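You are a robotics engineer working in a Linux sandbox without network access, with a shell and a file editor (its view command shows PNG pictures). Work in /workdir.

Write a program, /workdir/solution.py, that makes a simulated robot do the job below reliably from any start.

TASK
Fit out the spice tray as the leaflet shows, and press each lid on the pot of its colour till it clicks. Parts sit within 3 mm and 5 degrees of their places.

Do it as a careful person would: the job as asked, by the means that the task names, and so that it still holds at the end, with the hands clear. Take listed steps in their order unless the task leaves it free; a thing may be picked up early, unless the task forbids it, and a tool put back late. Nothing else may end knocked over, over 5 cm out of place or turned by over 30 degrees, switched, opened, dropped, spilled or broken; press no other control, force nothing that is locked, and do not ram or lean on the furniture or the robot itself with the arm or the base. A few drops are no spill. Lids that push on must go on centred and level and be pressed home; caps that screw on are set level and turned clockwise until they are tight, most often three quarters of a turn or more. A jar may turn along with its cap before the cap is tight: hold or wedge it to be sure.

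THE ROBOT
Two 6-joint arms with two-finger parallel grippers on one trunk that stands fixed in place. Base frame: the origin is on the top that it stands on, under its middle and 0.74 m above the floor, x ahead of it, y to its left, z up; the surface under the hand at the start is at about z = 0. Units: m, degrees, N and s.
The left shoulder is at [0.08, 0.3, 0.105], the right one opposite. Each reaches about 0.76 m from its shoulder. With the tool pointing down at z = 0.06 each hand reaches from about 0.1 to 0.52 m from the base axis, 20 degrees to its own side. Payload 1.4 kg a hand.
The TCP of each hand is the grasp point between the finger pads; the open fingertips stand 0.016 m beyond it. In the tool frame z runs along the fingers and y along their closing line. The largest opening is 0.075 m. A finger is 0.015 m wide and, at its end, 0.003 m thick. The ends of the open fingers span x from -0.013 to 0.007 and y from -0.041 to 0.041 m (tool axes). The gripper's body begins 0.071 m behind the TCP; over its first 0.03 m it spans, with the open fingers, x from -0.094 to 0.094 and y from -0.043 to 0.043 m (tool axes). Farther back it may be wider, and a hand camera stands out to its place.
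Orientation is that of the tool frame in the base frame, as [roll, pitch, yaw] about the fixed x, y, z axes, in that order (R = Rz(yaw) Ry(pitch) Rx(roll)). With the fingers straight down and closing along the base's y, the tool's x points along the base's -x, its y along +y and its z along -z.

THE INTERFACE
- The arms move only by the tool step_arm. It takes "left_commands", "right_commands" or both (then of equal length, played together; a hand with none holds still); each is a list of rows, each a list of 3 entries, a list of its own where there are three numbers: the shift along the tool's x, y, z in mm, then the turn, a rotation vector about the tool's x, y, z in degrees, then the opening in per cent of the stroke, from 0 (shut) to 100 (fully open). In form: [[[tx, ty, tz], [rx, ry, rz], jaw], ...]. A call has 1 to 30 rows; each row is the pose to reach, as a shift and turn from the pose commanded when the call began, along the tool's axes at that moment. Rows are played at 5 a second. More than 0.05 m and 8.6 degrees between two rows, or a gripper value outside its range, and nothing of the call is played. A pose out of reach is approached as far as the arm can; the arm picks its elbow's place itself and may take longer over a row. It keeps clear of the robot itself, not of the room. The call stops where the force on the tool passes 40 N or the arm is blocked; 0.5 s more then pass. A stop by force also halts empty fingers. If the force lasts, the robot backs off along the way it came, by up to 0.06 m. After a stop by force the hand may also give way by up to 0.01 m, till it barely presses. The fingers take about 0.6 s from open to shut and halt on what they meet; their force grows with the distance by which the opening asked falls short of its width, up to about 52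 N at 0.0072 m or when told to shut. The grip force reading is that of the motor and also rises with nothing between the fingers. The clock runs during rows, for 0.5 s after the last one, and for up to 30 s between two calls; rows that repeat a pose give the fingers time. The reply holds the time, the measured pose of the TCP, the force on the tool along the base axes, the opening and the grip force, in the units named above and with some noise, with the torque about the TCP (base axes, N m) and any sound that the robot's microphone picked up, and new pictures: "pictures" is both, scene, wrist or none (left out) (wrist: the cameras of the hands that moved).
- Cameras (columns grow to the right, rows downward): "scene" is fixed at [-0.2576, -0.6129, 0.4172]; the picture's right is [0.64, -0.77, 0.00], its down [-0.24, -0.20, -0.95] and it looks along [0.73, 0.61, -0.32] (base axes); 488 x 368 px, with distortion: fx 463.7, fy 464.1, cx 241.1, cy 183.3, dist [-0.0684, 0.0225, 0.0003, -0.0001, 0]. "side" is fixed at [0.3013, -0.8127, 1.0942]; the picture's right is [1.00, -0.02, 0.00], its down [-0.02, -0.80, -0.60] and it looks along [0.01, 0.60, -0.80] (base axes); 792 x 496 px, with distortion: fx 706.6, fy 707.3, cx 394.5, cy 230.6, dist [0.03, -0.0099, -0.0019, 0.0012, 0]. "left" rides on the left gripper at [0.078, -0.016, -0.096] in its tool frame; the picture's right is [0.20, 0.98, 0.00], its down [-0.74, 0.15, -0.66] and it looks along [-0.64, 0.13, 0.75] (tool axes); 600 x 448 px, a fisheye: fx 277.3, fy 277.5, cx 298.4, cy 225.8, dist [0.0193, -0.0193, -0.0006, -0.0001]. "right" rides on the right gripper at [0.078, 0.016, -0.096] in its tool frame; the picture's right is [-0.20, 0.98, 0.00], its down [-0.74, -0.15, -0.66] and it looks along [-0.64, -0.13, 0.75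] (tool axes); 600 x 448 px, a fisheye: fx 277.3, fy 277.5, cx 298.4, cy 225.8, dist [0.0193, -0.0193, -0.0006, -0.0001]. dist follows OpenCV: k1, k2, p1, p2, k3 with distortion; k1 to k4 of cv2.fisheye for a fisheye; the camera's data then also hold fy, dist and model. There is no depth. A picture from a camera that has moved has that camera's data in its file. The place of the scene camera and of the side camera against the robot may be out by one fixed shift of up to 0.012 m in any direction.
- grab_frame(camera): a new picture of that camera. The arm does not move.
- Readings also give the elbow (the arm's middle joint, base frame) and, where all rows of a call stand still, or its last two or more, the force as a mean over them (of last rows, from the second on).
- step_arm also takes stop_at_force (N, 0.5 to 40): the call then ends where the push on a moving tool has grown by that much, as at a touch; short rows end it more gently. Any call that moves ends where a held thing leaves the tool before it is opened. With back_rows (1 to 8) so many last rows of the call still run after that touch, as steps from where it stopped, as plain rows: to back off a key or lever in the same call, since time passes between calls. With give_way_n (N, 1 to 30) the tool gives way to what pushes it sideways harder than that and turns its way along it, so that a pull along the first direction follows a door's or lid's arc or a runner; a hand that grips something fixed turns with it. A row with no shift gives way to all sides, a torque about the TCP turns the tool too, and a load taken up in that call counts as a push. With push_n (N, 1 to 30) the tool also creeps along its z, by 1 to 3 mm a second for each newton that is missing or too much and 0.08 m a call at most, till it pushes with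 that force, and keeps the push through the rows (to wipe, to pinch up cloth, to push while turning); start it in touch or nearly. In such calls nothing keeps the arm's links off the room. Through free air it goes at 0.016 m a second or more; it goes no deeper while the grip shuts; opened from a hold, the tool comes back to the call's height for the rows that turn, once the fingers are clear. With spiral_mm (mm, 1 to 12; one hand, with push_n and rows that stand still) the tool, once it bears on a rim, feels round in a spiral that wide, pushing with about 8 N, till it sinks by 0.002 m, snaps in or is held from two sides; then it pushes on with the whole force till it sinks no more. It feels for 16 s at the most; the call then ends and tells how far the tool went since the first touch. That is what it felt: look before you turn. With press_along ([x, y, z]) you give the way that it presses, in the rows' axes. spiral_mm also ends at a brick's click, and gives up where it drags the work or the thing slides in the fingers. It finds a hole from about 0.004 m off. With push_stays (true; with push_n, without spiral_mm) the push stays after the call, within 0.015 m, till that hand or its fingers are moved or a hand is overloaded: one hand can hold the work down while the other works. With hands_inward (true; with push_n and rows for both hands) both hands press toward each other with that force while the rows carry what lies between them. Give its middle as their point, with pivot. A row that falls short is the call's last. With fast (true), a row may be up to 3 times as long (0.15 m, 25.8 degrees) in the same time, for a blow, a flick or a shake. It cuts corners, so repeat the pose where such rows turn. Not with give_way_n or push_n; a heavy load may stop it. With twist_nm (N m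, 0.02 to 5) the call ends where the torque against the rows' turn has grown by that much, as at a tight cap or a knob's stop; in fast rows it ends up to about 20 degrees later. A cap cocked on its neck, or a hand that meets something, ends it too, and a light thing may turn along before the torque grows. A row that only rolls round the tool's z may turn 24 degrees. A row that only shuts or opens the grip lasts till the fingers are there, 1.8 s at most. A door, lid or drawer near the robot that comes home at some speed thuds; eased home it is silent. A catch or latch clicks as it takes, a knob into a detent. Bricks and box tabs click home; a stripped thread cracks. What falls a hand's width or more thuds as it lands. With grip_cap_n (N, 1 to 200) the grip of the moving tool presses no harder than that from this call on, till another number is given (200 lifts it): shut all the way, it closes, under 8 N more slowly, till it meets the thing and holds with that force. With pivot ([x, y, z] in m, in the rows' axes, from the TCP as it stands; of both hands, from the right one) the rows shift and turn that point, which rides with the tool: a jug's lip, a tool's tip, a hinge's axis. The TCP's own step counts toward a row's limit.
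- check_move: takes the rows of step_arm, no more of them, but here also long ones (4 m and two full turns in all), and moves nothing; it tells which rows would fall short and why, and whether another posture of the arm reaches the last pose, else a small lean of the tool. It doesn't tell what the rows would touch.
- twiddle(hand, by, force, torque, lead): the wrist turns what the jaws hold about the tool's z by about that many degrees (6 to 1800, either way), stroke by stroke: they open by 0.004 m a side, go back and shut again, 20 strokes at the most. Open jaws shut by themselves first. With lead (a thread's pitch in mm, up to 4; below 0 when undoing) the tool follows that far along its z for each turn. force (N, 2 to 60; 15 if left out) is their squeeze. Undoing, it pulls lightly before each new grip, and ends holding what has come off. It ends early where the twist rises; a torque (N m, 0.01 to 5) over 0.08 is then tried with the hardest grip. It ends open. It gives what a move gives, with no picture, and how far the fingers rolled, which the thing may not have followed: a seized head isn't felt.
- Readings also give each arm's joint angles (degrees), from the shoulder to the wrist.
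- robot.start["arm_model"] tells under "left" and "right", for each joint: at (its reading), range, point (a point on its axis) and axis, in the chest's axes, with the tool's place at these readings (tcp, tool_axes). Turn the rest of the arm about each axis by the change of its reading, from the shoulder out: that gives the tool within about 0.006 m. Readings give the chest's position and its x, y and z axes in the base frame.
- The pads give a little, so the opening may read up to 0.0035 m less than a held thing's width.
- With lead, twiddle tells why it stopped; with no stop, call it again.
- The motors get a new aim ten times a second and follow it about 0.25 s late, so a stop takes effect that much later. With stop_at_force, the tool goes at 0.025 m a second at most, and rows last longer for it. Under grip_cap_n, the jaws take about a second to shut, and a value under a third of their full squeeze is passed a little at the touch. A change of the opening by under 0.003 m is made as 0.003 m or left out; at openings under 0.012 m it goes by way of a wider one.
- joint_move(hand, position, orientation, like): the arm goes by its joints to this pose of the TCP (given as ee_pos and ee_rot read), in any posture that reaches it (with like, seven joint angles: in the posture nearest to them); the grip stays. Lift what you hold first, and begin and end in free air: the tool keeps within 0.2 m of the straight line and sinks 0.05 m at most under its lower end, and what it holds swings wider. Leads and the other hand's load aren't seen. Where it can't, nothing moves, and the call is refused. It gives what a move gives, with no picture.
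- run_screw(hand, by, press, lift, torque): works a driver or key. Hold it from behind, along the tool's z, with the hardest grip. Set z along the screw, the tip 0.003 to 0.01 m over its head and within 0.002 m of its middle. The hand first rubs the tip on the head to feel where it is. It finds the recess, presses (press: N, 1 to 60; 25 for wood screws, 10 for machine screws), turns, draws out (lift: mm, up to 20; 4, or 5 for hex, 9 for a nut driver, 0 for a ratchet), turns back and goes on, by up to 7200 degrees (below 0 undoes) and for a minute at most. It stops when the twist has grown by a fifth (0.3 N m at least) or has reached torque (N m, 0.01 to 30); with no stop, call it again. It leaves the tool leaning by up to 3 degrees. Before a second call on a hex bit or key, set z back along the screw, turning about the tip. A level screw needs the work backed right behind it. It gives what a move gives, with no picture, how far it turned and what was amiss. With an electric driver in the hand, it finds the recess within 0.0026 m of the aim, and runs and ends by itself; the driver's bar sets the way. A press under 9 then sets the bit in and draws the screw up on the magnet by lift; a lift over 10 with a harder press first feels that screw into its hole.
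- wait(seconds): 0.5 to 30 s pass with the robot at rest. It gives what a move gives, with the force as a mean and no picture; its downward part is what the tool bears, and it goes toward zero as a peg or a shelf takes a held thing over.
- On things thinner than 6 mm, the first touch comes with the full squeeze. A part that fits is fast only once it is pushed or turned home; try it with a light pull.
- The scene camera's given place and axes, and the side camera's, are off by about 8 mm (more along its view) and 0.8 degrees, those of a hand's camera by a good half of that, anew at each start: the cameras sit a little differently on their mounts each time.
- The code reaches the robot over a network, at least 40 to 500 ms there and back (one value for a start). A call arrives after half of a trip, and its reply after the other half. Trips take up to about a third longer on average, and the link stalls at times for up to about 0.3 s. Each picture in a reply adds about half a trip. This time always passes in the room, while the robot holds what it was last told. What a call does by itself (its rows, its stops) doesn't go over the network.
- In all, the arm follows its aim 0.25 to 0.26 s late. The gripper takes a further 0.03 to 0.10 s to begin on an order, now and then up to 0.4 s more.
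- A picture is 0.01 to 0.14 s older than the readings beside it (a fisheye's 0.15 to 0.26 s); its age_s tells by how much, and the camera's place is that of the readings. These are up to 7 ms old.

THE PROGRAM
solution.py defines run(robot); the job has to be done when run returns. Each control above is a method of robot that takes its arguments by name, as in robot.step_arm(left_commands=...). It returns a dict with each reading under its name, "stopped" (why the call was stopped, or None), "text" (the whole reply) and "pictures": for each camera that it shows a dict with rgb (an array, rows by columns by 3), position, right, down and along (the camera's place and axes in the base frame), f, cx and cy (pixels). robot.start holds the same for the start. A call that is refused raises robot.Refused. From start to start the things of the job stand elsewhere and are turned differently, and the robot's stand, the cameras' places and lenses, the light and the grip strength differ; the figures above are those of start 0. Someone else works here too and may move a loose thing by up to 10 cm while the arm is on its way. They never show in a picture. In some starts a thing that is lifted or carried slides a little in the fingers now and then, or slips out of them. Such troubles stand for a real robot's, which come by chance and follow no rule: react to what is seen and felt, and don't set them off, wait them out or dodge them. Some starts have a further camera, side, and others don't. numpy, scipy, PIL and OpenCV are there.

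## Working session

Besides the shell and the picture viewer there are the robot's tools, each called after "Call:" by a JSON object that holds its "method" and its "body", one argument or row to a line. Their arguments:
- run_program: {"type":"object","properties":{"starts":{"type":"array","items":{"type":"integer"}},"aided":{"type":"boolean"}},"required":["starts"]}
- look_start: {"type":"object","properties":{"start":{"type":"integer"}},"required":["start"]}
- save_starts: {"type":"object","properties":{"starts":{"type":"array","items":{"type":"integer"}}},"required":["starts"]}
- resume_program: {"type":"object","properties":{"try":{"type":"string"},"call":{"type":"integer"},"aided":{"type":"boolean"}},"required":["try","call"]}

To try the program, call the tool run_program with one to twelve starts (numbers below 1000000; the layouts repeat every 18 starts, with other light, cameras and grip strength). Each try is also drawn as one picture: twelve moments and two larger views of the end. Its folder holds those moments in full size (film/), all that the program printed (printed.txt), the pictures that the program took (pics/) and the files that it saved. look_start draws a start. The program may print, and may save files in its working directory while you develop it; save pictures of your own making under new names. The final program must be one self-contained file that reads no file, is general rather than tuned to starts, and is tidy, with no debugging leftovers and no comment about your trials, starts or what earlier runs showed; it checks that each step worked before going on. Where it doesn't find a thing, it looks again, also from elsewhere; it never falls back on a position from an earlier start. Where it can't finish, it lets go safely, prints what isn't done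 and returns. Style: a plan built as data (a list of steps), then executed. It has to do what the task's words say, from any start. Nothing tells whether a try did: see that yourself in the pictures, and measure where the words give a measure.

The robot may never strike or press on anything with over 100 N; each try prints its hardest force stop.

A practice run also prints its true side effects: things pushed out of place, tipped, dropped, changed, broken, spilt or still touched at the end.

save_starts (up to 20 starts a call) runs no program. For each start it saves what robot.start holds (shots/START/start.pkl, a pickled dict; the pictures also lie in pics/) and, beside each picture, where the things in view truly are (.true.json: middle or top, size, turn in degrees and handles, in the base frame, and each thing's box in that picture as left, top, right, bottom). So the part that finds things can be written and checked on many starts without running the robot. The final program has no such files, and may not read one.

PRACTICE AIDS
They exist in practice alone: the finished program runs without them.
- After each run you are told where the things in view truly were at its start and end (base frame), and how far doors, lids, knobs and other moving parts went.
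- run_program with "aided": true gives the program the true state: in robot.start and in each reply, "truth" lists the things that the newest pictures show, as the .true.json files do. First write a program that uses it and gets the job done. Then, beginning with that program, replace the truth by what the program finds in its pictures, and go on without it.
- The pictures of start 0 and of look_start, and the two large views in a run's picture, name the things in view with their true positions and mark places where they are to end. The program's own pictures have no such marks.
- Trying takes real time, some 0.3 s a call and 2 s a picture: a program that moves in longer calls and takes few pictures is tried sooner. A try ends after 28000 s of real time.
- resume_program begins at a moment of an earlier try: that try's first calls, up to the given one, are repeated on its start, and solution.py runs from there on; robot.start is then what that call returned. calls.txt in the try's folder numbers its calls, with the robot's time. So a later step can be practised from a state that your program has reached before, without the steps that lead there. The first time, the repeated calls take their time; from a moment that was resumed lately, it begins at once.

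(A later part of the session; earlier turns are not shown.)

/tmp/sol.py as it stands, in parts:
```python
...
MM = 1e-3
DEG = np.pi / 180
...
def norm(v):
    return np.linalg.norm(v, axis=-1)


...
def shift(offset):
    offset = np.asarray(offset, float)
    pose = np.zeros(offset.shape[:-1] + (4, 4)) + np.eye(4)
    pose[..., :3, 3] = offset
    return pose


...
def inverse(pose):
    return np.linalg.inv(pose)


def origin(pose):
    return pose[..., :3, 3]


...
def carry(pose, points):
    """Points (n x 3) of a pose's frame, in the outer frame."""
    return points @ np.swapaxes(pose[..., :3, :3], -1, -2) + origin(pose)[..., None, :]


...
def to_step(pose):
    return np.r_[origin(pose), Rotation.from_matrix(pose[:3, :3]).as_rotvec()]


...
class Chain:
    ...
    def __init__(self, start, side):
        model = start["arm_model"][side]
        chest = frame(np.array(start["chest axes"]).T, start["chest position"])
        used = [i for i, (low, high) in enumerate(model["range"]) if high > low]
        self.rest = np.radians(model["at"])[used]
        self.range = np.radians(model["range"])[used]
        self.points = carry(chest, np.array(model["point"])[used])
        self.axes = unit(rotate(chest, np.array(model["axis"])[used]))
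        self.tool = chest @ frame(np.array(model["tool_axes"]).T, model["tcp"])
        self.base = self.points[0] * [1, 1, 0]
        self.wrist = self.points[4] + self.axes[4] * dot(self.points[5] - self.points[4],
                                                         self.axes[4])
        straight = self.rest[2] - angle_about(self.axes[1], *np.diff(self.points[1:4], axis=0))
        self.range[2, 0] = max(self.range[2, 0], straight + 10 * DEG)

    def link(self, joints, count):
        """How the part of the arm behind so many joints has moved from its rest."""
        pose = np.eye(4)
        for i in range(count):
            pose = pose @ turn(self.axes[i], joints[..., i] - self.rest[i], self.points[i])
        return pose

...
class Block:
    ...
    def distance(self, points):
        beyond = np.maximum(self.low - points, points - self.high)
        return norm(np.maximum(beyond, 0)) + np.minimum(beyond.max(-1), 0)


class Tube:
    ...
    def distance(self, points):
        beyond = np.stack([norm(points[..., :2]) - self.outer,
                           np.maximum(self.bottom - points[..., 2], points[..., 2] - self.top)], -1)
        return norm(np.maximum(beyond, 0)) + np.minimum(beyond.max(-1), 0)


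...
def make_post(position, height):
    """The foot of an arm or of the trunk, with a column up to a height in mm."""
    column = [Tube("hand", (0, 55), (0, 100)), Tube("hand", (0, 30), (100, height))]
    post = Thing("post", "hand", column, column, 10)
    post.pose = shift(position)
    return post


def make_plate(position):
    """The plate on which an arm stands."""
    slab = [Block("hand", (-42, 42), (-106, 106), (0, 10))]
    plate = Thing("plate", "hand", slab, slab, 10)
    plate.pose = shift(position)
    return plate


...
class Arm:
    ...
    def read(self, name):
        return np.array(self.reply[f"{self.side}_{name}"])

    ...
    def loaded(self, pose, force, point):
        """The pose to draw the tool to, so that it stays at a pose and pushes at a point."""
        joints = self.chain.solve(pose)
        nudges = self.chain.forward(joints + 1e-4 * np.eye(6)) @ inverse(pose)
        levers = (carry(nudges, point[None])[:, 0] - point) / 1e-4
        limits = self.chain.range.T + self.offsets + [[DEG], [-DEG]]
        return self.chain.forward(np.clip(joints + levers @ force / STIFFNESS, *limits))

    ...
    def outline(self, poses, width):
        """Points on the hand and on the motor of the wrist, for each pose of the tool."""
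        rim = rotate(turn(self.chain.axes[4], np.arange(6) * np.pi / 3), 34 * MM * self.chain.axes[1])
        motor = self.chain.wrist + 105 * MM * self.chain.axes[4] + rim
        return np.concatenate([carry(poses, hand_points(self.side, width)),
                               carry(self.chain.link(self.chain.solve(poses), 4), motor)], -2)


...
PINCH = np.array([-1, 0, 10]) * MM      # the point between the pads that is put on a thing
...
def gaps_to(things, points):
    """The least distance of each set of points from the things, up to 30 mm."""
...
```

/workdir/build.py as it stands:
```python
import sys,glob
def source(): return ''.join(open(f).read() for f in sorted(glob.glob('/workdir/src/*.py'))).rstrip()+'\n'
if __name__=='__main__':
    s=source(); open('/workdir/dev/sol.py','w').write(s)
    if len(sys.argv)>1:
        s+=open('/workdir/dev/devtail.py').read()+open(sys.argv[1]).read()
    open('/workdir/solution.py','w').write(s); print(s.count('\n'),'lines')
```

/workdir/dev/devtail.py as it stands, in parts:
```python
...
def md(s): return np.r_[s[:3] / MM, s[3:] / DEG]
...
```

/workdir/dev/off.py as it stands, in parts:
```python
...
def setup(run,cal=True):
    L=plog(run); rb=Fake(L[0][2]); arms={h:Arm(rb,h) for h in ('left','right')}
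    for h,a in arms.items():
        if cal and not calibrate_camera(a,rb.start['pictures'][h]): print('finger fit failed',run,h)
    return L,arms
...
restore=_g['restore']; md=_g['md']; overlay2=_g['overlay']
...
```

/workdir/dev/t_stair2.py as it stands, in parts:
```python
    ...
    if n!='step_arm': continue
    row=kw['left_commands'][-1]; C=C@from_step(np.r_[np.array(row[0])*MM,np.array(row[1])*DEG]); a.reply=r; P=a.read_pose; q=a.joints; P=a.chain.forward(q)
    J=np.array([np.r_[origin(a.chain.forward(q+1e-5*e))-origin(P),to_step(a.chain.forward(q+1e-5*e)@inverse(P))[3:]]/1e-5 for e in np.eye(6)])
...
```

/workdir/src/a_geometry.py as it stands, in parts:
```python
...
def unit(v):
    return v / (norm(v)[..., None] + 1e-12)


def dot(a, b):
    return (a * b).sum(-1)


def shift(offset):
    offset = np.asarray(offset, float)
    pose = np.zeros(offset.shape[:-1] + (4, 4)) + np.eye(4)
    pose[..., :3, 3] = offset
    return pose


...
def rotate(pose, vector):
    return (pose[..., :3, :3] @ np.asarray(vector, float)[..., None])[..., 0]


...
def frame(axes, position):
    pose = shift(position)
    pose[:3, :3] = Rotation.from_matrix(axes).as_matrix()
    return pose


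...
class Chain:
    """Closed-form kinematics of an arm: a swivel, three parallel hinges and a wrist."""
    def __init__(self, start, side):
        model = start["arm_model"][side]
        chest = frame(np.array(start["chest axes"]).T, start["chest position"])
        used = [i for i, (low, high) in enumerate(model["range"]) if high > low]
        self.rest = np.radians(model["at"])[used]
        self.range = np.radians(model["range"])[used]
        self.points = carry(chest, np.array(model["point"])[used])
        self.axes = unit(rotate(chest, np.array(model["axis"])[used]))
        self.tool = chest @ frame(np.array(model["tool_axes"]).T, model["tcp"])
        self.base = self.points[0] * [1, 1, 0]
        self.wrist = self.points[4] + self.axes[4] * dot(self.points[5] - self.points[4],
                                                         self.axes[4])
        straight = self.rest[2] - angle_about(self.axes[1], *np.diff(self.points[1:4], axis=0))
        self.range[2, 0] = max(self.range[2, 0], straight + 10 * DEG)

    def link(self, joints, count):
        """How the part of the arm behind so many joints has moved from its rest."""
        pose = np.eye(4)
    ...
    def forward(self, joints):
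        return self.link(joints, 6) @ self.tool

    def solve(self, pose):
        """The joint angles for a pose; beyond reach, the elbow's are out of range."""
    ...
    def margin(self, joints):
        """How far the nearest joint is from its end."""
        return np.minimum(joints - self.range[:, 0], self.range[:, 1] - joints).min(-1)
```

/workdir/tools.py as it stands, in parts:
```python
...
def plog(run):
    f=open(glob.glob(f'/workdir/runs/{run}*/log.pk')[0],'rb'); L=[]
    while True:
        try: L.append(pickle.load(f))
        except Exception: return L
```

View /workdir/pics/m.png

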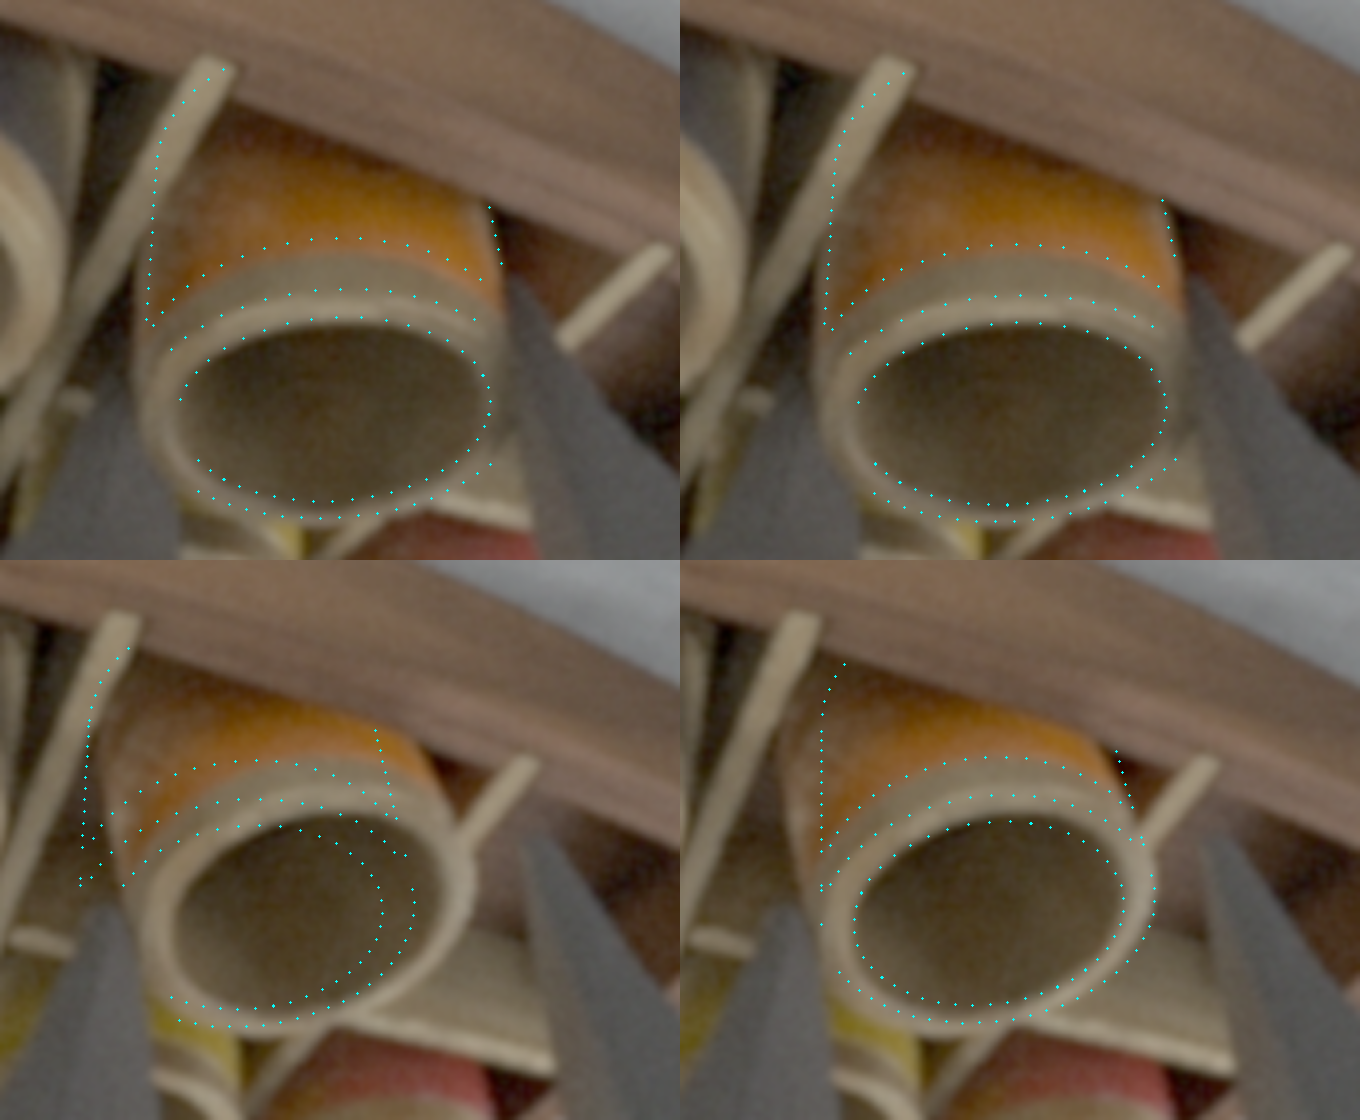

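```bash
cd /workdir && awk '/checkpoint s13$/,0' runs/026_start43/dev.txt | grep -v "tray tray" | cut -c1-140 | head -28; echo; awk '/checkpoint s13$/,0' runs/026_start46/dev.txt | grep -v "tray tray" | cut -c1-140 | head -34; grep -h "measure" runs/026*/dev.txt runs/025*/dev.txt | python -c "
import sys,re,numpy as np
F=[];
for l in sys.stdin:
    a=[np.array(x.split(),float) for x in re.findall(r'\[([-0-9. ]+)\]',l.split('measure')[1])]
    if len(a)==2 and a[0][2]>37: F.append(a[1])
F=np.array(F); print(len(F),np.percentile(F,[0,5,50,95,100],axis=0))"
```

```text
[298 t715] checkpoint s13
[298 t715] plan orange lid ('left', np.float64(5.9))
[299 t720] confirm orange lid l moved [-6.4 -1.4 -8.4  2.4  6.   1.8] z 5.7 tilt 50.6 [0.92 0.74]
[300 t722] confirm orange lid l moved [ 3.2  0.3  0.8  2.2 -3.8  1.8] z 7.1 tilt 54.4 [0.94 0.84]
[301 t723] SETBACK row 1 steps farther than a row can; nothing moved
[302 t725] plan orange lid ('left', np.float64(6.8))
[303 t727] confirm orange lid l moved [ 0.3 -1.9  0.  -2.9  2.1 -2.5] z 6.8 tilt 52.3 [0.9  0.79]
[304 t728] confirm orange lid l moved [-0.3  1.4 -0.1  0.  -0.1  0. ] z 6.7 tilt 52.4 [0.93 0.82]
[305 t730] SETBACK row 1 steps farther than a row can; nothing moved
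[306 t732] plan orange lid ('left', np.float64(6.9))
[307 t734] confirm orange lid l moved [ 3.2 -4.2  1.7  0.5 -2.3  0.5] z 8.8 tilt 54.6 [0.87 0.47]
[308 t736] confirm orange lid l moved [-0.7  0.3  0.5  0.1  1.7  0.1] z 9.0 tilt 52.9 [0.84 0.66]
[317 t746] grasp miss [-1.42 -0.   33.11 -0.02 -0.04  0.11] width 0.0 41.4
[318 t747] SETBACK the fingers missed the orange lid
[322 t755] find orange lid [208. 396.  16.] tilt 54 [0.45]
[322 t755] plan orange lid ('left', np.float64(5.5))
[323 t761] confirm orange lid l moved [  5.  -10.9   2.1   4.3   2.6   3. ] z 10.9 tilt 50.3 [0.74 0.5 ]
[324 t763] confirm orange lid l moved [-0.6  2.1 -0.4  3.4 -3.   3. ] z 10.9 tilt 52.9 [0.86 0.71]
[333 t773] grasp miss [ 1.36  0.   12.09  0.02 -3.47 -0.11] width 0.0 43.9
[334 t774] SETBACK the fingers missed the orange lid
[338 t780] find orange lid [213. 388.  17.] tilt 54 [0.72]
[338 t780] plan orange lid ('left', np.float64(6.5))
[339 t782] confirm orange lid l moved [ 0.7  0.2 -0.4  0.4 -1.6  0.4] z 10.5 tilt 55.2 [0.92 0.77]
[340 t784] confirm orange lid l moved [ 0.1  0.  -0.2  0.9 -0.6  0.8] z 10.4 tilt 55.9 [0.89 0.71]
[341 t786] SETBACK row 1 steps farther than a row can; nothing moved
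[342 t787] plan orange lid ('left', np.float64(6.8))
[343 t788] confirm orange lid l moved [-0.6  0.3 -0.1  1.1  0.5  1. ] z 10.2 tilt 55.4 [0.92 0.81]
[344 t790] confirm orange lid l moved [ 0.7  1.  -0.4  0.5  0.4  0.5] z 9.8 tilt 55.0 [0.91 0.77]

[320 t659] checkpoint s13
[320 t659] plan orange lid ('left', np.float64(4.7))
[322 t666] confirm orange lid l moved [ 1.2 -4.1 -1.4  5.8  1.9  3.2] z 13.1 tilt 49.5 [0.91 0.66]
[323 t668] confirm orange lid l moved [ 0.6  0.7 -0.2 -0.4  0.7 -0.5] z 12.8 tilt 49.1 [0.83 0.59]
[332 t675] grasp miss [-1.3   0.01 17.62  0.08  0.43 -0.21] width 0.0 36.8
[333 t677] SETBACK the fingers missed the orange lid
[337 t683] find orange lid [233. 330.  21.] tilt 47 [0.75]
[337 t683] plan orange lid ('left', np.float64(4.4))
[338 t686] confirm orange lid l moved [-1.1 -2.3 -3.1 -2.6  0.2 -1.7] z 10.8 tilt 47.9 [0.9  0.71]
[339 t687] confirm orange lid l moved [ 1.7  0.1  0.4 -2.1 -0.5 -1.1] z 11.4 tilt 49.4 [0.77 0.48]
[341 t690] grasp miss [ 0.42 -0.    0.59 -0.   -0.09  0.01] width 0.0144 50.9
[342 t692] load orange lid l moved [-0.5  0.   0.2 -0.  -2.5 -0. ] z 45.0 tilt 51.6 [0.72]
[342 t692] put 2.4690278178770466
[343 t697] load orange lid l moved [ 1.  -0.  -1.7  0.   1.8  0. ] z 90.6 tilt 1.6 [0.7]
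[343 t697] measure [-0.76 -0.08 44.53 -0.5   1.38  0.32] F [-1.   1.4  0.8]
[344 t699] load orange lid l moved [-0.1 -0.  -0.4 -0.   1.9 -0. ] z 76.1 tilt 2.2 [0.74]
[344 t699] measure [ 0.81 -0.63 29.82 -0.19  2.04  0.35] F [-0.2  0.2  1. ]
[344 t699] placed orange pot l moved [-0.2 -0.7  0.  -0.   0.  -0. ] z 10.3 tilt 0.1 [0.77]
[344 t699] MISS orange pot [ 0.53 -1.93  0.  ] [-0.2  0.2  1. ]
[345 t701] load orange lid l moved [ 0.3 -0.   0.5  0.  -5.4  0. ] z 61.8 tilt 5.3 [0.68]
[345 t701] measure [ 1.05  0.82 15.44  0.07 -5.4  -0.06] F [-1.3  1.1  0.1]
[350 t707] load orange lid l moved [-0.3  0.   0.1 -0.  -0.4 -0. ] z 54.0 tilt 0.4 [0.76]
[350 t707] measure [-0.71  1.17  7.37  0.32 -0.37 -0.14] F [-0.2  0.  -0.1]
[353 t710] load orange lid l moved [-0.  -0.  -0.4  0.   4.6  0. ] z 56.0 tilt 4.6 [0.72]
[353 t710] measure [-1.02  0.7   9.44  0.1   4.63 -0.08] F [ 0.3 -0.1 -0.9]
[357 t715] load orange lid l moved [ 0.2  0.  -0.4  0.   0.8  0. ] z 57.2 tilt 0.8 [0.68]
[357 t715] measure [ 0.62 -0.21 10.57 -0.02  0.75  0.02] F [-0.4 -0.2  0.1]
[358 t718] press 2 [0.9 0.5 2.3] False [ 5.79 -5.68 -5.13  1.98  2.15  3.69]
[359 t719] load orange lid l moved [ 1.9  0.  -2.3 -0.   0.1 -0. ] z 57.0 tilt 4.5 [0.79]
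[359 t719] measure [-5.22 -6.45 10.55 -3.11  2.93 -2.72] F [1.  0.1 3.1]
[359 t719] SETBACK the orange lid has not gone into its pot
[361 t722] load orange lid l moved [-1.6 -0.   2.2  0.   0.6  0. ] z 80.6 tilt 4.7 [0.64]
[361 t722] put 3.7133327681077395
[362 t724] load orange lid l moved [-1.1  0.   0.9 -0.  -0.1 -0. ] z 87.2 tilt 0.6 [0.72]
82 [[-2.5   -1.8   -2.   ]
 [-1.4   -0.895 -1.2  ]
 [-0.25   0.1   -0.2  ]
 [ 0.995  1.7    0.995]
 [ 1.4    2.7    3.4  ]]
```

```bash
cd /workdir && python - <<'E'
import sys; sys.path.insert(0,'dev')
from off import *
for run,rng in (('026_start43',list(range(307,313))+[316,324,325,326,331]),('026_start46',[323,324,325,326,331,356,357,358,359])):
    L=plog(run); print(run,len(L))
    off=0
    for i in rng:
        n,k,r=L[i]
        print(i,r['left_ee_pos'],r['left_ee_rot'],r['left_contact_force'],np.round(r['left_joint angles']), np.round(k['left_commands'][-1][0],1), r['text'][:90].replace('\n',' ') if not r['text'].startswith('clock') else '')
print(L[0][2]['arm_model']['left']['range'])
E
```

```text
026_start43 347
307 [0.1763, 0.3937, 0.0554] [179.6, 42.9, 175.6] [-1.6, 1.0, 1.5] [-70. -44.   0. 152.  59.  49. -69.] [ 43.5 -53.9  39.6] 
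308 [0.1776, 0.3941, 0.0531] [179.5, 42.9, 175.7] [0.3, 1.4, 0.1] [-70. -45.   0. 152.  58.  49. -68.] [ 0.1 -3.9 22.1] 
309 [0.1776, 0.3941, 0.053] [179.6, 42.9, 175.7] [0.0, -0.2, 0.2] [-70. -45.   0. 152.  58.  49. -68.] [-1.5 -4.1 33.7] 
310 [0.1776, 0.3941, 0.053] [179.6, 42.9, 175.7] [-0.8, 0.8, -0.7] [-70. -45.   0. 152.  58.  49. -68.] [-0.9 -2.5 20.2] 
311 [0.1776, 0.394, 0.053] [179.6, 42.9, 175.7] [-0.9, 0.1, 0.2] [-70. -45.   0. 152.  58.  49. -68.] [-0.9 -2.5 20.2] 
312 [0.1776, 0.394, 0.0529] [179.6, 42.9, 175.7] [0.7, 0.4, -0.5] [-70. -45.   0. 152.  58.  49. -68.] [-0.9 -2.5 20.2] 
316 [0.1777, 0.3943, 0.0526] [179.6, 42.9, 175.8] [0.3, 0.0, -0.1] [-70. -44.   0. 152.  57.  49. -68.] [-1.  -2.7 20. ] 
324 [0.1929, 0.3938, 0.0433] [-159.2, 36.6, -164.2] [-0.8, -0.1, -0.2] [-66. -28.   0. 148.  53.  49. -54.] [ -3.5 -14.1  26.6] 
325 [0.194, 0.392, 0.0404] [-159.8, 37.1, -163.8] [0.3, 0.7, -0.1] [-65. -29.   0. 149.  51.  49. -52.] [ 2.5 -0.9 15.2] 
326 [0.194, 0.392, 0.0404] [-159.8, 37.1, -163.8] [-0.1, 0.5, -0.3] [-65. -29.   0. 149.  51.  49. -52.] [ 1.  -0.2  7.2] 
331 [0.194, 0.3919, 0.0403] [-159.8, 37.1, -163.8] [-0.4, 0.3, 0.3] [-65. -29.   0. 149.  51.  49. -52.] [ 1.  -0.1  7.2] 
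026_start46 422
323 [0.1997, 0.3362, 0.0448] [-168.0, 24.9, 164.7] [1.2, 1.0, 0.4] [-32. -30.   0. 145.  57.  64. -48.] [-0.3  0.1 23.5] 
324 [0.1997, 0.3362, 0.0447] [-168.0, 24.9, 164.7] [0.0, 0.1, 0.3] [-32. -30.   0. 145.  57.  64. -48.] [-1.4 -0.5 17.5] 
325 [0.1997, 0.3362, 0.0447] [-168.0, 24.9, 164.7] [-0.8, -0.1, 0.3] [-32. -30.   0. 145.  57.  64. -48.] [-0.9 -0.3 10.4] 
326 [0.1997, 0.3361, 0.0447] [-167.9, 24.9, 164.7] [0.1, 1.2, 0.8] [-32. -30.   0. 145.  57.  64. -48.] [-0.9 -0.3 10.4] 
331 [0.1996, 0.3361, 0.0446] [-167.9, 24.9, 164.7] [-0.1, 0.4, 0.5] [-32. -30.   0. 145.  57.  64. -48.] [-1.  -0.2 10.4] 
356 [0.297, -0.079, 0.0784] [175.7, -17.9, -122.9] [-0.3, 0.2, 0.2] [ 46.  36.   0.  72.  72.  72. 102.] [-0.3  0.2  1.5] 
357 [0.297, -0.079, 0.0785] [175.7, -17.9, -122.9] [-0.4, -0.2, 0.1] [ 46.  36.   0.  72.  72.  72. 102.] [0.2 0.2 0. ] 
358 [0.2991, -0.0859, 0.0748] [179.0, -20.3, -126.5] [0.9, 0.5, 2.3] [ 46.  36.   0.  74.  68.  70. 100.] [ 2.2 -8.4  7. ] 
359 [0.2991, -0.0858, 0.0748] [179.0, -20.3, -126.5] [1.0, 0.1, 3.1] [ 46.  36.   0.  74.  68.  70. 100.] [0.2 0.2 0. ] 
[[-148.0, 173.0], [-88.0, 118.0], [0.0, 0.0], [2.0, 175.0], [-88.0, 88.0], [2.0, 178.0], [-118.0, 118.0]]
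```

```bash
cd /workdir && python - <<'E'
import sys; sys.path.insert(0,'dev')
from off import *
def info(run,i,side='left'):
    L,arms=setup(run,False); a=arms[side]; a.reply=L[i][2]
    P=a.outline(a.read_pose,a.width); post=make_post(a.chain.base,140)
    d=post.distance(carry(inverse(post.pose),P)); k=d.argmin()
    ua=carry(a.chain.link(a.joints,2),np.linspace(*a.chain.points[1:3],20))
    du=norm(P[:,None]-ua).min(1); j=du.argmin()
    print(run,i,'post gap %.0f'%(d[k]/MM),'tool pt',carry(inverse(a.read_pose),P[[k]])[0]/MM,'world',(P[k]-a.chain.base)/MM,'| upper arm %.0f'%(du[j]/MM),carry(inverse(a.read_pose),P[[j]])[0]/MM, 'plate %.0f'%(gaps_to([make_plate(a.chain.base)],P)/MM))
    return L
L=info('026_start43',309); info('026_start43',326); info('026_start46',324);info('026_start46',341); info('026_start46',339)
print(L[309][2]['text'][-700:])
E
```

```text
026_start43 309 post gap 15 tool pt [  66.  -32. -100.] world [-0.79 70.21 81.16] | upper arm 57 [  66.  -32. -100.] plate 30
026_start43 326 post gap 4 tool pt [ 87. -32. -88.] world [13.03 57.22 62.6 ] | upper arm 52 [  66.  -32. -100.] plate 20
026_start46 324 post gap 4 tool pt [ 87. -32. -88.] world [22.59 54.68 92.18] | upper arm 46 [ 87. -32. -88.] plate 25
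026_start46 341 post gap 14 tool pt [ 87. -32. -88.] world [28.7  63.2  68.43] | upper arm 56 [  66.  -32. -100.] plate 10
026_start46 339 post gap 10 tool pt [  66.  -32. -100.] world [ 34.73  54.58 102.25] | upper arm 50 [  66.  -32. -100.] plate 22
nt angles: [-69.6, -44.6, 0.0, 152.1, 57.5, 49.3, -68.2]
left_elbow: [0.0021, 0.1448, 0.2929]
left hand out of reach, approached as far as the arm can: row 1 (row 1: the arm would meet the robot's body; short by 0.009 m and 0.0 degrees)
right_ee_pos: [0.2542, -0.3957, 0.1999]
right_ee_rot: [-177.2, 20.2, 159.4]
right_contact_force: [0.4, 0.3, 0.4]
right_ft_torque: [0.02, 0.02, -0.01]
right_gripper_width: 0.0485
right_grip_force: 0.1
right_joint angles: [-24.4, -18.5, 0.0, 102.6, 75.5, 91.5, -3.6]
right_elbow: [0.0019, -0.274, 0.355]
left joints allow a turn about the tool's z of: [50.0, -10.0]
chest position: [-0.0, 0.0, 0.1051]
chest axes: [[1.0, 0.0, 0.0], [0.0, 1.0, 0.0], [0.0, 0.0, 1.0]]
```

```bash
cd /workdir && python - <<'E'
import sys; sys.path.insert(0,'dev')
from off import *
L=plog('026_start46')
for i in (357,358):
    print(i,[np.round(r[0]+r[1],1).tolist() for r in L[i][1]['left_commands']]); print([l for l in L[i][2]['text'].split('\n') if 'reach' in l or 'left_joint' in l or 'allow' in l])
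import re,collections
for s in range(42,48):
    L=plog('026_start%d'%s)
    for i,(n,k,r) in enumerate(L):
        m=[l for l in r['text'].split('\n') if 'out of reach' in l]
        if m and i<330: print(s,i,m[0][-110:])
E
```

```text
357 [[0.2, 0.2, 0.0, 0.0, -0.0, 0.0], [0.2, 0.2, 0.0, 0.0, -0.0, 0.0], [0.2, 0.2, 0.0, 0.0, -0.0, 0.0]]
['left_joint angles: [45.9, 36.5, 0.0, 71.9, 71.7, 71.6, 102.4]', "left joints allow a turn about the tool's z of: [230.0, -10.0]"]
358 [[0.4, -1.0, 1.0, 0.3, 0.4, 0.5], [0.7, -2.3, 2.0, 0.6, 0.7, 1.0], [1.0, -3.5, 3.0, 0.9, 1.1, 1.6], [1.3, -4.7, 4.0, 1.3, 1.4, 2.1], [1.6, -5.9, 5.0, 1.6, 1.8, 2.6], [1.9, -7.2, 6.0, 1.9, 2.1, 3.1], [2.2, -8.4, 7.0, 2.2, 2.5, 3.6], [2.2, -8.4, 7.0, 2.2, 2.5, 3.6]]
['left_joint angles: [45.8, 36.3, 0.0, 73.8, 67.5, 69.8, 99.5]', "left joints allow a turn about the tool's z of: [220.0, -10.0]"]
42 95 ed as far as the arm can: row 2 (row 2: the arm would meet the robot's body; short by 0.003 m and 7.0 degrees)
43 299  as far as the arm can: row 19 (row 19: the arm would meet the robot's body; short by 0.007 m and 1.0 degrees)
43 300 ed as far as the arm can: row 1 (row 1: the arm would meet the robot's body; short by 0.004 m and 1.0 degrees)
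43 301 ed as far as the arm can: row 1 (row 1: the arm would meet the robot's body; short by 0.007 m and 2.0 degrees)
43 303 ed as far as the arm can: row 3 (row 3: the arm would meet the robot's body; short by 0.011 m and 3.0 degrees)
43 304 ed as far as the arm can: row 1 (row 1: the arm would meet the robot's body; short by 0.014 m and 5.0 degrees)
43 305 ed as far as the arm can: row 1 (row 1: the arm would meet the robot's body; short by 0.006 m and 2.0 degrees)
43 308 hed as far as the arm can: row 1 (row 1: the arm would meet the robot's body; short by 0.02 m and 2.0 degrees)
43 309 ed as far as the arm can: row 1 (row 1: the arm would meet the robot's body; short by 0.009 m and 0.0 degrees)
43 310 hed as far as the arm can: row 1 (row 1: the arm would meet the robot's body; short by 0.02 m and 1.0 degrees)
43 311 hed as far as the arm can: row 1 (row 1: the arm would meet the robot's body; short by 0.02 m and 1.0 degrees)
43 312 ed as far as the arm can: row 1 (row 1: the arm would meet the robot's body; short by 0.021 m and 1.0 degrees)
43 313 hed as far as the arm can: row 1 (row 1: the arm would meet the robot's body; short by 0.02 m and 1.0 degrees)
43 314 ed as far as the arm can: row 1 (row 1: the arm would meet the robot's body; short by 0.021 m and 1.0 degrees)
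43 315 hed as far as the arm can: row 1 (row 1: the arm would meet the robot's body; short by 0.02 m and 1.0 degrees)
43 316 hed as far as the arm can: row 1 (row 1: the arm would meet the robot's body; short by 0.02 m and 0.0 degrees)
43 320 ed as far as the arm can: row 6 (row 6: the arm would meet the robot's body; short by 0.003 m and 4.0 degrees)
43 321 ed as far as the arm can: row 1 (row 1: the arm would meet the robot's body; short by 0.004 m and 7.0 degrees)
43 325 ed as far as the arm can: row 2 (row 2: the arm would meet the robot's body; short by 0.008 m and 3.0 degrees)
43 326 ed as far as the arm can: row 1 (row 1: the arm would meet the robot's body; short by 0.007 m and 3.0 degrees)
43 327 ed as far as the arm can: row 1 (row 1: the arm would meet the robot's body; short by 0.007 m and 3.0 degrees)
43 328 ed as far as the arm can: row 1 (row 1: the arm would meet the robot's body; short by 0.008 m and 3.0 degrees)
43 329 ed as far as the arm can: row 1 (row 1: the arm would meet the robot's body; short by 0.007 m and 3.0 degrees)
45 89 r as the arm can: row 19 (row 19: joint 4 at its end (1 is at the shoulder); short by 0.003 m and 1.0 degrees)
46 324 ed as far as the arm can: row 1 (row 1: the arm would meet the robot's body; short by 0.009 m and 0.0 degrees)
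46 325 hed as far as the arm can: row 1 (row 1: the arm would meet the robot's body; short by 0.01 m and 0.0 degrees)
46 326 ed as far as the arm can: row 1 (row 1: the arm would meet the robot's body; short by 0.011 m and 0.0 degrees)
46 327 ed as far as the arm can: row 1 (row 1: the arm would meet the robot's body; short by 0.011 m and 0.0 degrees)
46 328 hed as far as the arm can: row 1 (row 1: the arm would meet the robot's body; short by 0.01 m and 0.0 degrees)
46 329 hed as far as the arm can: row 1 (row 1: the arm would meet the robot's body; short by 0.01 m and 0.0 degrees)
```

```bash
cd /workdir && python - <<'E'
import sys; sys.path.insert(0,'dev')
from off import *
L=plog('026_start46'); bench,plan=restore('026_start46','s13'); a=bench.arms[0]
print(a.offsets/DEG)
for i in range(345,360):
    k=L[i][1]; r=L[i][2]; print(i,len(k['left_commands']),np.round(k['left_commands'][-1][0]+k['left_commands'][-1][1],1), r['left_ee_pos'], r['left_ee_rot'], r['left_contact_force'])
a.reply=L[357][2]; a.aim=a.read_pose
home=shift(-9*MM*Z)@a.target
p=a.loaded(home,-2*Z,origin(home@shift(PINCH)))
print(md(to_step(inverse(a.target)@home)),md(to_step(inverse(home)@p)))
E
grep -E "^\[35[0-9] " runs/026_start46/dev.txt | grep tray
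```

```text
[ 0.27 -0.12 -0.41 -3.22 -1.39 -2.07]
345 4 [-1.5 -1.3 13.7 -0.2 -2.1  0.3] [0.2951, -0.0791, 0.0839] [175.7, -16.8, -123.1] [-1.3, 1.1, 0.1]
346 4 [-2.6 -1.4  6.4 -0.2  5.5 -0.1] [0.2964, -0.0801, 0.0758] [175.3, -21.7, -122.9] [0.1, -1.1, 1.1]
347 1 [-0.2  0.5 -0.8  0.1  0.4 -0.1] [0.297, -0.0797, 0.0753] [175.3, -22.7, -122.4] [2.6, -2.4, 0.8]
348 1 [ 0.3  0.7 -0.9 -0.  -0.3  0.1] [0.295, -0.0793, 0.0756] [174.8, -22.3, -122.5] [-3.1, 2.2, -0.1]
349 1 [-0.2 -0.4 -1.   0.3 -0.   0. ] [0.2963, -0.079, 0.0756] [175.1, -22.2, -122.4] [-2.4, 1.2, -1.1]
350 3 [ 0.2  0.2  0.   0.  -0.   0. ] [0.296, -0.0792, 0.0758] [175.1, -22.2, -122.5] [-0.2, 0.0, -0.1]
351 2 [ 0.  -0.7 -1.8  0.3  0.4 -0. ] [0.2968, -0.0788, 0.0758] [175.3, -22.3, -122.5] [-0.4, 0.3, -0.6]
352 1 [ 0.5 -0.2 -0.9  0.1  0.2 -0. ] [0.2974, -0.0784, 0.0769] [175.4, -22.5, -122.4] [-2.5, 2.6, -1.1]
353 3 [ 0.2  0.2  0.   0.  -0.   0. ] [0.2972, -0.0785, 0.0772] [175.4, -22.6, -122.4] [0.3, -0.1, -0.9]
354 4 [ 0.8 -0.1  0.1  0.3 -4.7 -0. ] [0.2973, -0.0796, 0.0801] [176.5, -18.2, -122.8] [0.5, 0.1, 0.7]
355 1 [-0.6  0.2  1.6 -0.4 -0.2 -0. ] [0.2975, -0.0792, 0.0799] [176.5, -18.1, -122.7] [2.3, -2.9, 0.2]
356 1 [-0.3  0.2  1.5 -0.4 -0.1  0. ] [0.297, -0.079, 0.0784] [175.7, -17.9, -122.9] [-0.3, 0.2, 0.2]
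357 3 [ 0.2  0.2  0.   0.  -0.   0. ] [0.297, -0.079, 0.0785] [175.7, -17.9, -122.9] [-0.4, -0.2, 0.1]
358 8 [ 2.2 -8.4  7.   2.2  2.5  3.6] [0.2991, -0.0859, 0.0748] [179.0, -20.3, -126.5] [0.9, 0.5, 2.3]
359 3 [ 0.2  0.2  0.   0.  -0.   0. ] [0.2991, -0.0858, 0.0748] [179.0, -20.3, -126.5] [1.0, 0.1, 3.1]
[-3.09  0.    8.45 -0.    0.    0.  ] [ 4.3  -8.28 -1.65  2.35  2.38  3.74]
[350 t707] tray tray l moved [ 1.   0.1  0.4  0.  -0.1  0.1] z 2.6 tilt 0.1 [0.9]
[353 t710] tray tray l moved [ 0.6  0.5 -0.2 -0.  -0.1  0.1] z 2.5 tilt 0.2 [0.9]
[357 t715] tray tray l moved [-0.9 -0.3  0.1  0.   0.2 -0.2] z 2.6 tilt 0.1 [0.84]
[359 t719] tray tray l moved [ 0.2 -0.4 -0.2 -0.1 -0.1  0.1] z 2.3 tilt 0.2 [0.77]
```

```bash
cd /workdir && python - <<'E'
import re
s=open('src/a_geometry.py').read()
old=s[s.index("        self.points = carry(chest"):s.index("        straight = self.rest[2]")]
new='''        points = carry(chest, np.array(model["point"])[used])
        axes = unit(rotate(chest, np.array(model["axis"])[used]))
        self.tool = chest @ frame(np.array(model["tool_axes"]).T, model["tcp"])
        # The model's figures are rounded: square them up, so that the closed form is exact.
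        hinge = unit(square_to(axes[1], axes[0]))
        bend = unit(square_to(axes[4], hinge))
        self.axes = np.array([axes[0], hinge, hinge, hinge, bend, unit(square_to(axes[5], bend))])
        points[4:] = points[4] + bend * dot(points[5] - points[4], bend)
        self.points = points[0] + square_to(points - points[0], hinge)
        self.base, self.wrist = self.points[0] * [1, 1, 0], self.points[4]
'''
s=s.replace(old,new)
s=s.replace('''def shift(offset):''','''def square_to(vector, axis):
    """The part of a vector that is square to an axis."""
    return vector - axis * dot(vector, axis)[..., None]


def shift(offset):''')
open('src/a_geometry.py','w').write(s)
E
python - <<'E'
import sys; sys.path.insert(0,'/workdir/dev')
from off import *
rng=np.random.default_rng(0)
for run in ('026_start46','026_start42','026_start45','025_start36'):
    L=plog(run)
    for side in ('left','right'):
        c=Chain(L[0][2],side); q=c.rest+rng.normal(0,.4,(500,6)); q=q[c.margin(q)>0]
        P=c.forward(q); E=inverse(P)@c.forward(c.solve(P))
        rs=[r for n,k,r in L if 'clock' in r][::5]
        Q=np.radians([np.delete(r[side+'_joint angles'],2) for r in rs]); R=np.array([r[side+'_ee_pos'] for r in rs])
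        print(run,side,norm(origin(E)).max()/MM, np.abs(E[:,:3,:3]-np.eye(3)).max(), 'fk vs read',norm(origin(c.forward(Q))-R).max()/MM)
print(np.array(L[0][2]['arm_model']['left']['axis']))
E
```

```text
026_start46 left 1.4511552220322078e-09 1.0080934145551735e-11 fk vs read 0.848847093556818
026_start46 right 1.4692228292454566e-09 5.566566053923296e-12 fk vs read 0.818152295386636
026_start42 left 1.4098070873362973e-09 6.691267574893556e-12 fk vs read 0.6203094067815182
026_start42 right 1.4351898795364273e-09 9.782318472081575e-12 fk vs read 0.741971403174052
026_start45 left 1.3483173779784956e-09 6.550833282406751e-12 fk vs read 0.705182273876015
026_start45 right 1.3187228219720022e-09 6.799097647828478e-12 fk vs read 0.8041860875173416
025_start36 left 1.566460317302165e-09 1.2373899982965554e-11 fk vs read 0.9162836983820684
025_start36 right 3.756665538976702e-09 3.496601883673669e-11 fk vs read 0.6992632275632774
[[ 0.    0.   -1.  ]
 [ 0.01  1.    0.  ]
 [ 0.    0.    0.  ]
 [ 0.01  1.    0.  ]
 [ 0.01  1.    0.  ]
 [ 1.   -0.01 -0.03]
 [ 0.03  0.    1.  ]]
```

```bash
cd /workdir && sed -n 1,45p runs/026_start42/dev.txt | cut -c1-120; cat dev/t_plan.py; cat dev/t_find.py | head -40; cat dev/both.sh
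```

```text
[16 t49] calibration 0.8976833701937723 2.645432228134443 [ 1.33  0.69 -0.41 -2.51 -1.02 -1.93 -1.41  0.03 -0.04  1.29  
[16 t49] stock yellow pot [ 489. -304.   25.] tilt 32 [0.56]
[16 t49] stock red pot [ 442. -224.   37.] tilt 1 [0.65]
[16 t49] stock orange pot [ 327. -192.   39.] tilt 1 [0.57]
[16 t49] stock blue pot [ 395. -472.   19.] tilt 89 [0.72]
[16 t49] stock yellow lid [274.  81.  31.] tilt 1 [0.69]
[16 t49] stock red lid [343. 177.  23.] tilt 1 [0.62]
[16 t49] stock orange lid [272. 334.  21.] tilt 61 [0.65]
[16 t49] stock blue lid [371. 318.  26.] tilt 1 [0.62]
[16 t49] stock black pot [ 366. -293.   37.] tilt 1 [0.66]
[16 t49] stock black lid [251. 226.  25.] tilt 2 [0.61]
[16 t49] stock short divider [413. 196.  25.] tilt 1 [0.54]
[16 t49] stock short divider [449. 168.  36.] tilt 0 [0.42]
[16 t49] stock long divider [504. 217.  33.] tilt 1 [0.26]
[16 t49] stock green pot [ 225. -252.   20.] tilt 1 [0.48]
[16 t49] stock green lid [480.  56.  23.] tilt 20 [0.33]
[16 t49] checkpoint s0
[19 t91] find long divider [455. 194.  30.] tilt 0 [0.63]
[19 t91] plan long divider None
[19 t91] detour long divider None
[19 t91] SETBACK the long divider cannot be grasped
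[22 t103] find long divider [497. 165.  29.] tilt 0 [0.33]
[31 t131] stock red pot [ 443. -223.   36.] tilt 1 [0.66]
[31 t131] stock orange pot [ 328. -193.   37.] tilt 1 [0.56]
[31 t131] stock blue pot [ 393. -471.   21.] tilt 89 [0.7]
[31 t131] stock yellow lid [274.  84.  29.] tilt 4 [0.6]
[31 t131] stock red lid [343. 177.  28.] tilt 1 [0.66]
[31 t131] stock orange lid [271. 334.  21.] tilt 61 [0.59]
[31 t131] stock blue lid [371. 317.  28.] tilt 1 [0.59]
[31 t131] stock black pot [ 366. -293.   37.] tilt 0 [0.67]
[31 t131] stock long divider [456. 195.  29.] tilt 1 [0.76]
[31 t131] stock short divider [498. 194.  29.] tilt 0 [0.63]
[31 t131] stock short divider [413. 196.  30.] tilt 0 [0.79]
[31 t131] stock yellow pot [ 486. -304.   29.] tilt 29 [0.53]
[31 t131] stock black lid [243. 222.  23.] tilt 5 [0.48]
[31 t131] stock green pot [ 226. -252.   19.] tilt 0 [0.42]
[31 t131] stock green lid [473.  62.  18.] tilt 43 [0.4]
[35 t173] find long divider [456. 196.  29.] tilt 1 [0.74]
[35 t173] plan long divider ('left', np.float64(1.2))
[36 t175] confirm long divider l moved [-0.6 -0.4  0.1  0.2  0.9  0. ] z 14.9 tilt 1.0 [0.9  0.53]
[37 t177] confirm long divider l moved [-0.2 -0.8 -0.  -0.1  0.  -0.1] z 14.9 tilt 1.0 [0.91 0.55]
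[39 t180] grasp miss [-1.01  0.    0.11  0.    0.1   0.  ] width 0.003 58.6
[40 t182] load long divider l moved [-1.7 -0.1  1.9  0.   0.4 -0. ] z 42.9 tilt 1.8 [0.93]
[40 t182] put 0.4202185187595703
[41 t186] load long divider l moved [ 0.6  0.  -0.3  0.   0.4 -0. ] z 50.0 tilt 0.1 [1.]
from off import *
import time
PLACES={'green':(56,28),'yellow':(0,28),'red':(-56,28),'black':(56,-28),'orange':(0,-28),'blue':(-56,-28)}
for s in map(int,sys.argv[1].split(',')):
    st=load(s); arms=[Arm(Fake(st),h) for h in ('left','right')]; T=[t for t in map(make,truth(s)) if t]
    tray=[t for t in T if t.kind=='tray'][0]; rack=[t for t in T if t.kind=='long divider'][0].centre*[1,1,0]
    if np.cos(heading(tray.pose[:3,0])+45*DEG)<0: tray.pose=tray.pose@turn(Z,np.pi)
    B=[make_board(280),make_board(200)]; B[0].pose=shift(rack+[-.078,0,0]); B[1].pose=shift(rack+[-.083,-.492,0])
    leaf=make_leaflet(); leaf.pose=shift(rack+[.092,-.23,0])@turn(Z,90*DEG)@turn(X,30*DEG)
    for t in T:
        if t.t['tilt']>5:
            b=B[t.kind=='pot']; d=t.centre-b.centre; e=np.abs(d[:2])-b.corners.max(0)[:2]; out=np.eye(3)[e.argmax()]*np.sign(d[e.argmax()])
            if t.t['tilt']>80: out=rotate(turn(Z,(t.t['yaw']+90)*DEG),X)
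            t.pose=shift(t.centre)@turn(np.cross(Z,out),t.t['tilt']*DEG)@shift(-t.middle)
    fix=B+[leaf,make_post([0,0,0],600)]+[make_post(a.chain.base,140) for a in arms]
    order=[t for t in T if t.kind=='long divider']+[t for t in T if t.kind=='short divider']+[t for k in ('pot','lid') for c in COLOURS for t in T if t.kind==k and t.colour==c]
    o=[];t0=time.time()
    for i,t in enumerate(order):
        g=tray.pose@(shift([0,0,.008]) if i==0 else shift([.056*i-.084,0,.008])@turn(Z,np.pi/2) if i<3 else shift(np.r_[PLACES[t.colour],8+37*(t.kind=='lid')]*MM))
        for k in range(3):
            close=[tray]+[x for x in T if x.placed and 'div' in x.kind]; oth=[x for x in T if x is not t and x not in close]+fix
            G=g@spins(t,36); r=best_grasp(arms,t,(G,np.zeros(len(G))),close,oth,True)
            if r and r.cost<12: o.append('%s:%s%.0f/%.0f'%(t.name[0]+t.name.split()[1][0],r.arm.side[0],np.degrees(np.arctan2(-r.hold[0,2],-r.hold[2,2])),r.cost)); break
            R=resting_goals(arms,t,close+oth); r2=best_grasp(arms,t,R,[],close+oth,False)
            if not r2: o.append(t.name+' STUCK'+(' %.0f'%r.cost if r else '')); break
            c,p=best_puts(r2.arm,t,r2.hold[None],r2.width,R,[],close+oth); p=p[0]; tl=tilt_of(p)/DEG
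            o.append('[%s t%d%s %s w%d phi%.0f ->(%.2f,%.2f) %.0f c%.0f]'%(t.name,tilt_of(t.pose)/DEG+.5,' d%.0f'%r.cost if r else '',r2.arm.side[0],r2.width/MM,np.degrees(np.arctan2(-r2.hold[0,2],-r2.hold[2,2])),*origin(p)[:2],tl,r2.cost))
            t.pose=p if tl>80 else shift([*origin(p)[:2],round(t.lowest(p),3)])
        t.pose=g; t.placed=True
    print(s,'%.0fs'%(time.time()-t0),*o)
from off import *
import time
CAL=pickle.load(open('dev/cal.pkl','rb'))
runs=[r for r in RUNS if len(sys.argv)<2 or r[-2:] in sys.argv[1].split(',') or sys.argv[1]=='all']
for run in runs:
    t0=time.time(); L,arms=setup(run,False)
    for h,a in arms.items(): a.mount,a.offsets=CAL[run][0][h]
    V=all_views(L,arms); T=[t for t in map(make,L[0][2]['truth']) if t]; tray=[t for t in T if t.kind=='tray'][0]
    S=V[:4]+V[7:11]
    leaf=find_leaflet(S); m=time.time()-t0; rack=[t.t['centre'] for t in T if t.kind=='long divider'][0]
    print(run,'leaflet %.2f'%m,((origin(leaf.pose)-rack)/MM).round(),round(heading(leaf.pose[:3,0])/DEG),round(tilt_of(leaf.pose)/DEG),end=' ')
    known=[leaf]+[make_post(p,140) for p in ([0,0,0],arms['left'].chain.base,arms['right'].chain.base)]+[make_plate(a.chain.base) for a in arms.values()]; out=[]; ms=[]
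    order=sorted(T,key=lambda t:(t.colour=='black',['tray','pot','lid','long divider','short divider'].index(t.kind)))
    for t in order:
        t.pose,m=search(V if t.kind!='tray' else S,t,known); ms.append(m)
        if t.pose is None: out.append(t.name+' NONE'); continue
        if t.kind=='tray':
            B=[find_board([v for v in V if v.arm is arms[h]],d,known+[t]) for h,d in (('left',280),('right',200))]; known+=B
            if run[-2:] in ('35','26','30','21'): mosaic([overlay(v,[(b,b.pose) for b in B],1) for v in (V[1],V[2],V[8],V[9])],4,'/tmp/b%s.png'%run[-2:],.75)
        known.append(t); e=min([(t.centre-o.t['centre'])/MM for o in T if o.name==t.name],key=norm)
        bad=norm(e)>36 or abs(tilt_of(t.pose)/DEG-t.t['tilt'])>8
        far=[]
        if bad: mosaic([overlay(v,[(t,t.pose)],2,around(v,t,t.pose,90)) for v in V],7,'/tmp/bad%s.png'%run[-2:],.7)
        if bad or '-v' in sys.argv or (far and far[0]>.6*m and t.kind!='short divider') or m<.35: out.append(' '.join(map(str,('   ','BAD' if bad else '',t.name,e.round(),'tilt %.0f/%d'%(tilt_of(t.pose)/DEG,t.t['tilt']),'%.2f'%m,np.round(far[:1],2)))))
    print('    %.0fs'%(time.time()-t0),'merit',np.percentile(ms,[0,50,100]),*out,sep='\n' if 0 else ' ')
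    if run[-2:] in ('20','34'): mosaic([overlay(v,[(leaf,leaf.pose)],1) for v in (V[2],V[3],V[9],V[10])],4,'/tmp/l%s.png'%run[-2:],.7)
    if '-p' in sys.argv: mosaic([overlay(v,[(t,t.pose) for t in known],1) for v in V[:3]+V[7:10]],3,'pics/m.png')
(python $1 20,21,22,23,24,26 > /tmp/a.txt 2>&1 &  python $1 30,31,32,33,34,35 > /tmp/b.txt 2>&1; wait); cat /tmp/a.txt /tmp/b.txt
```

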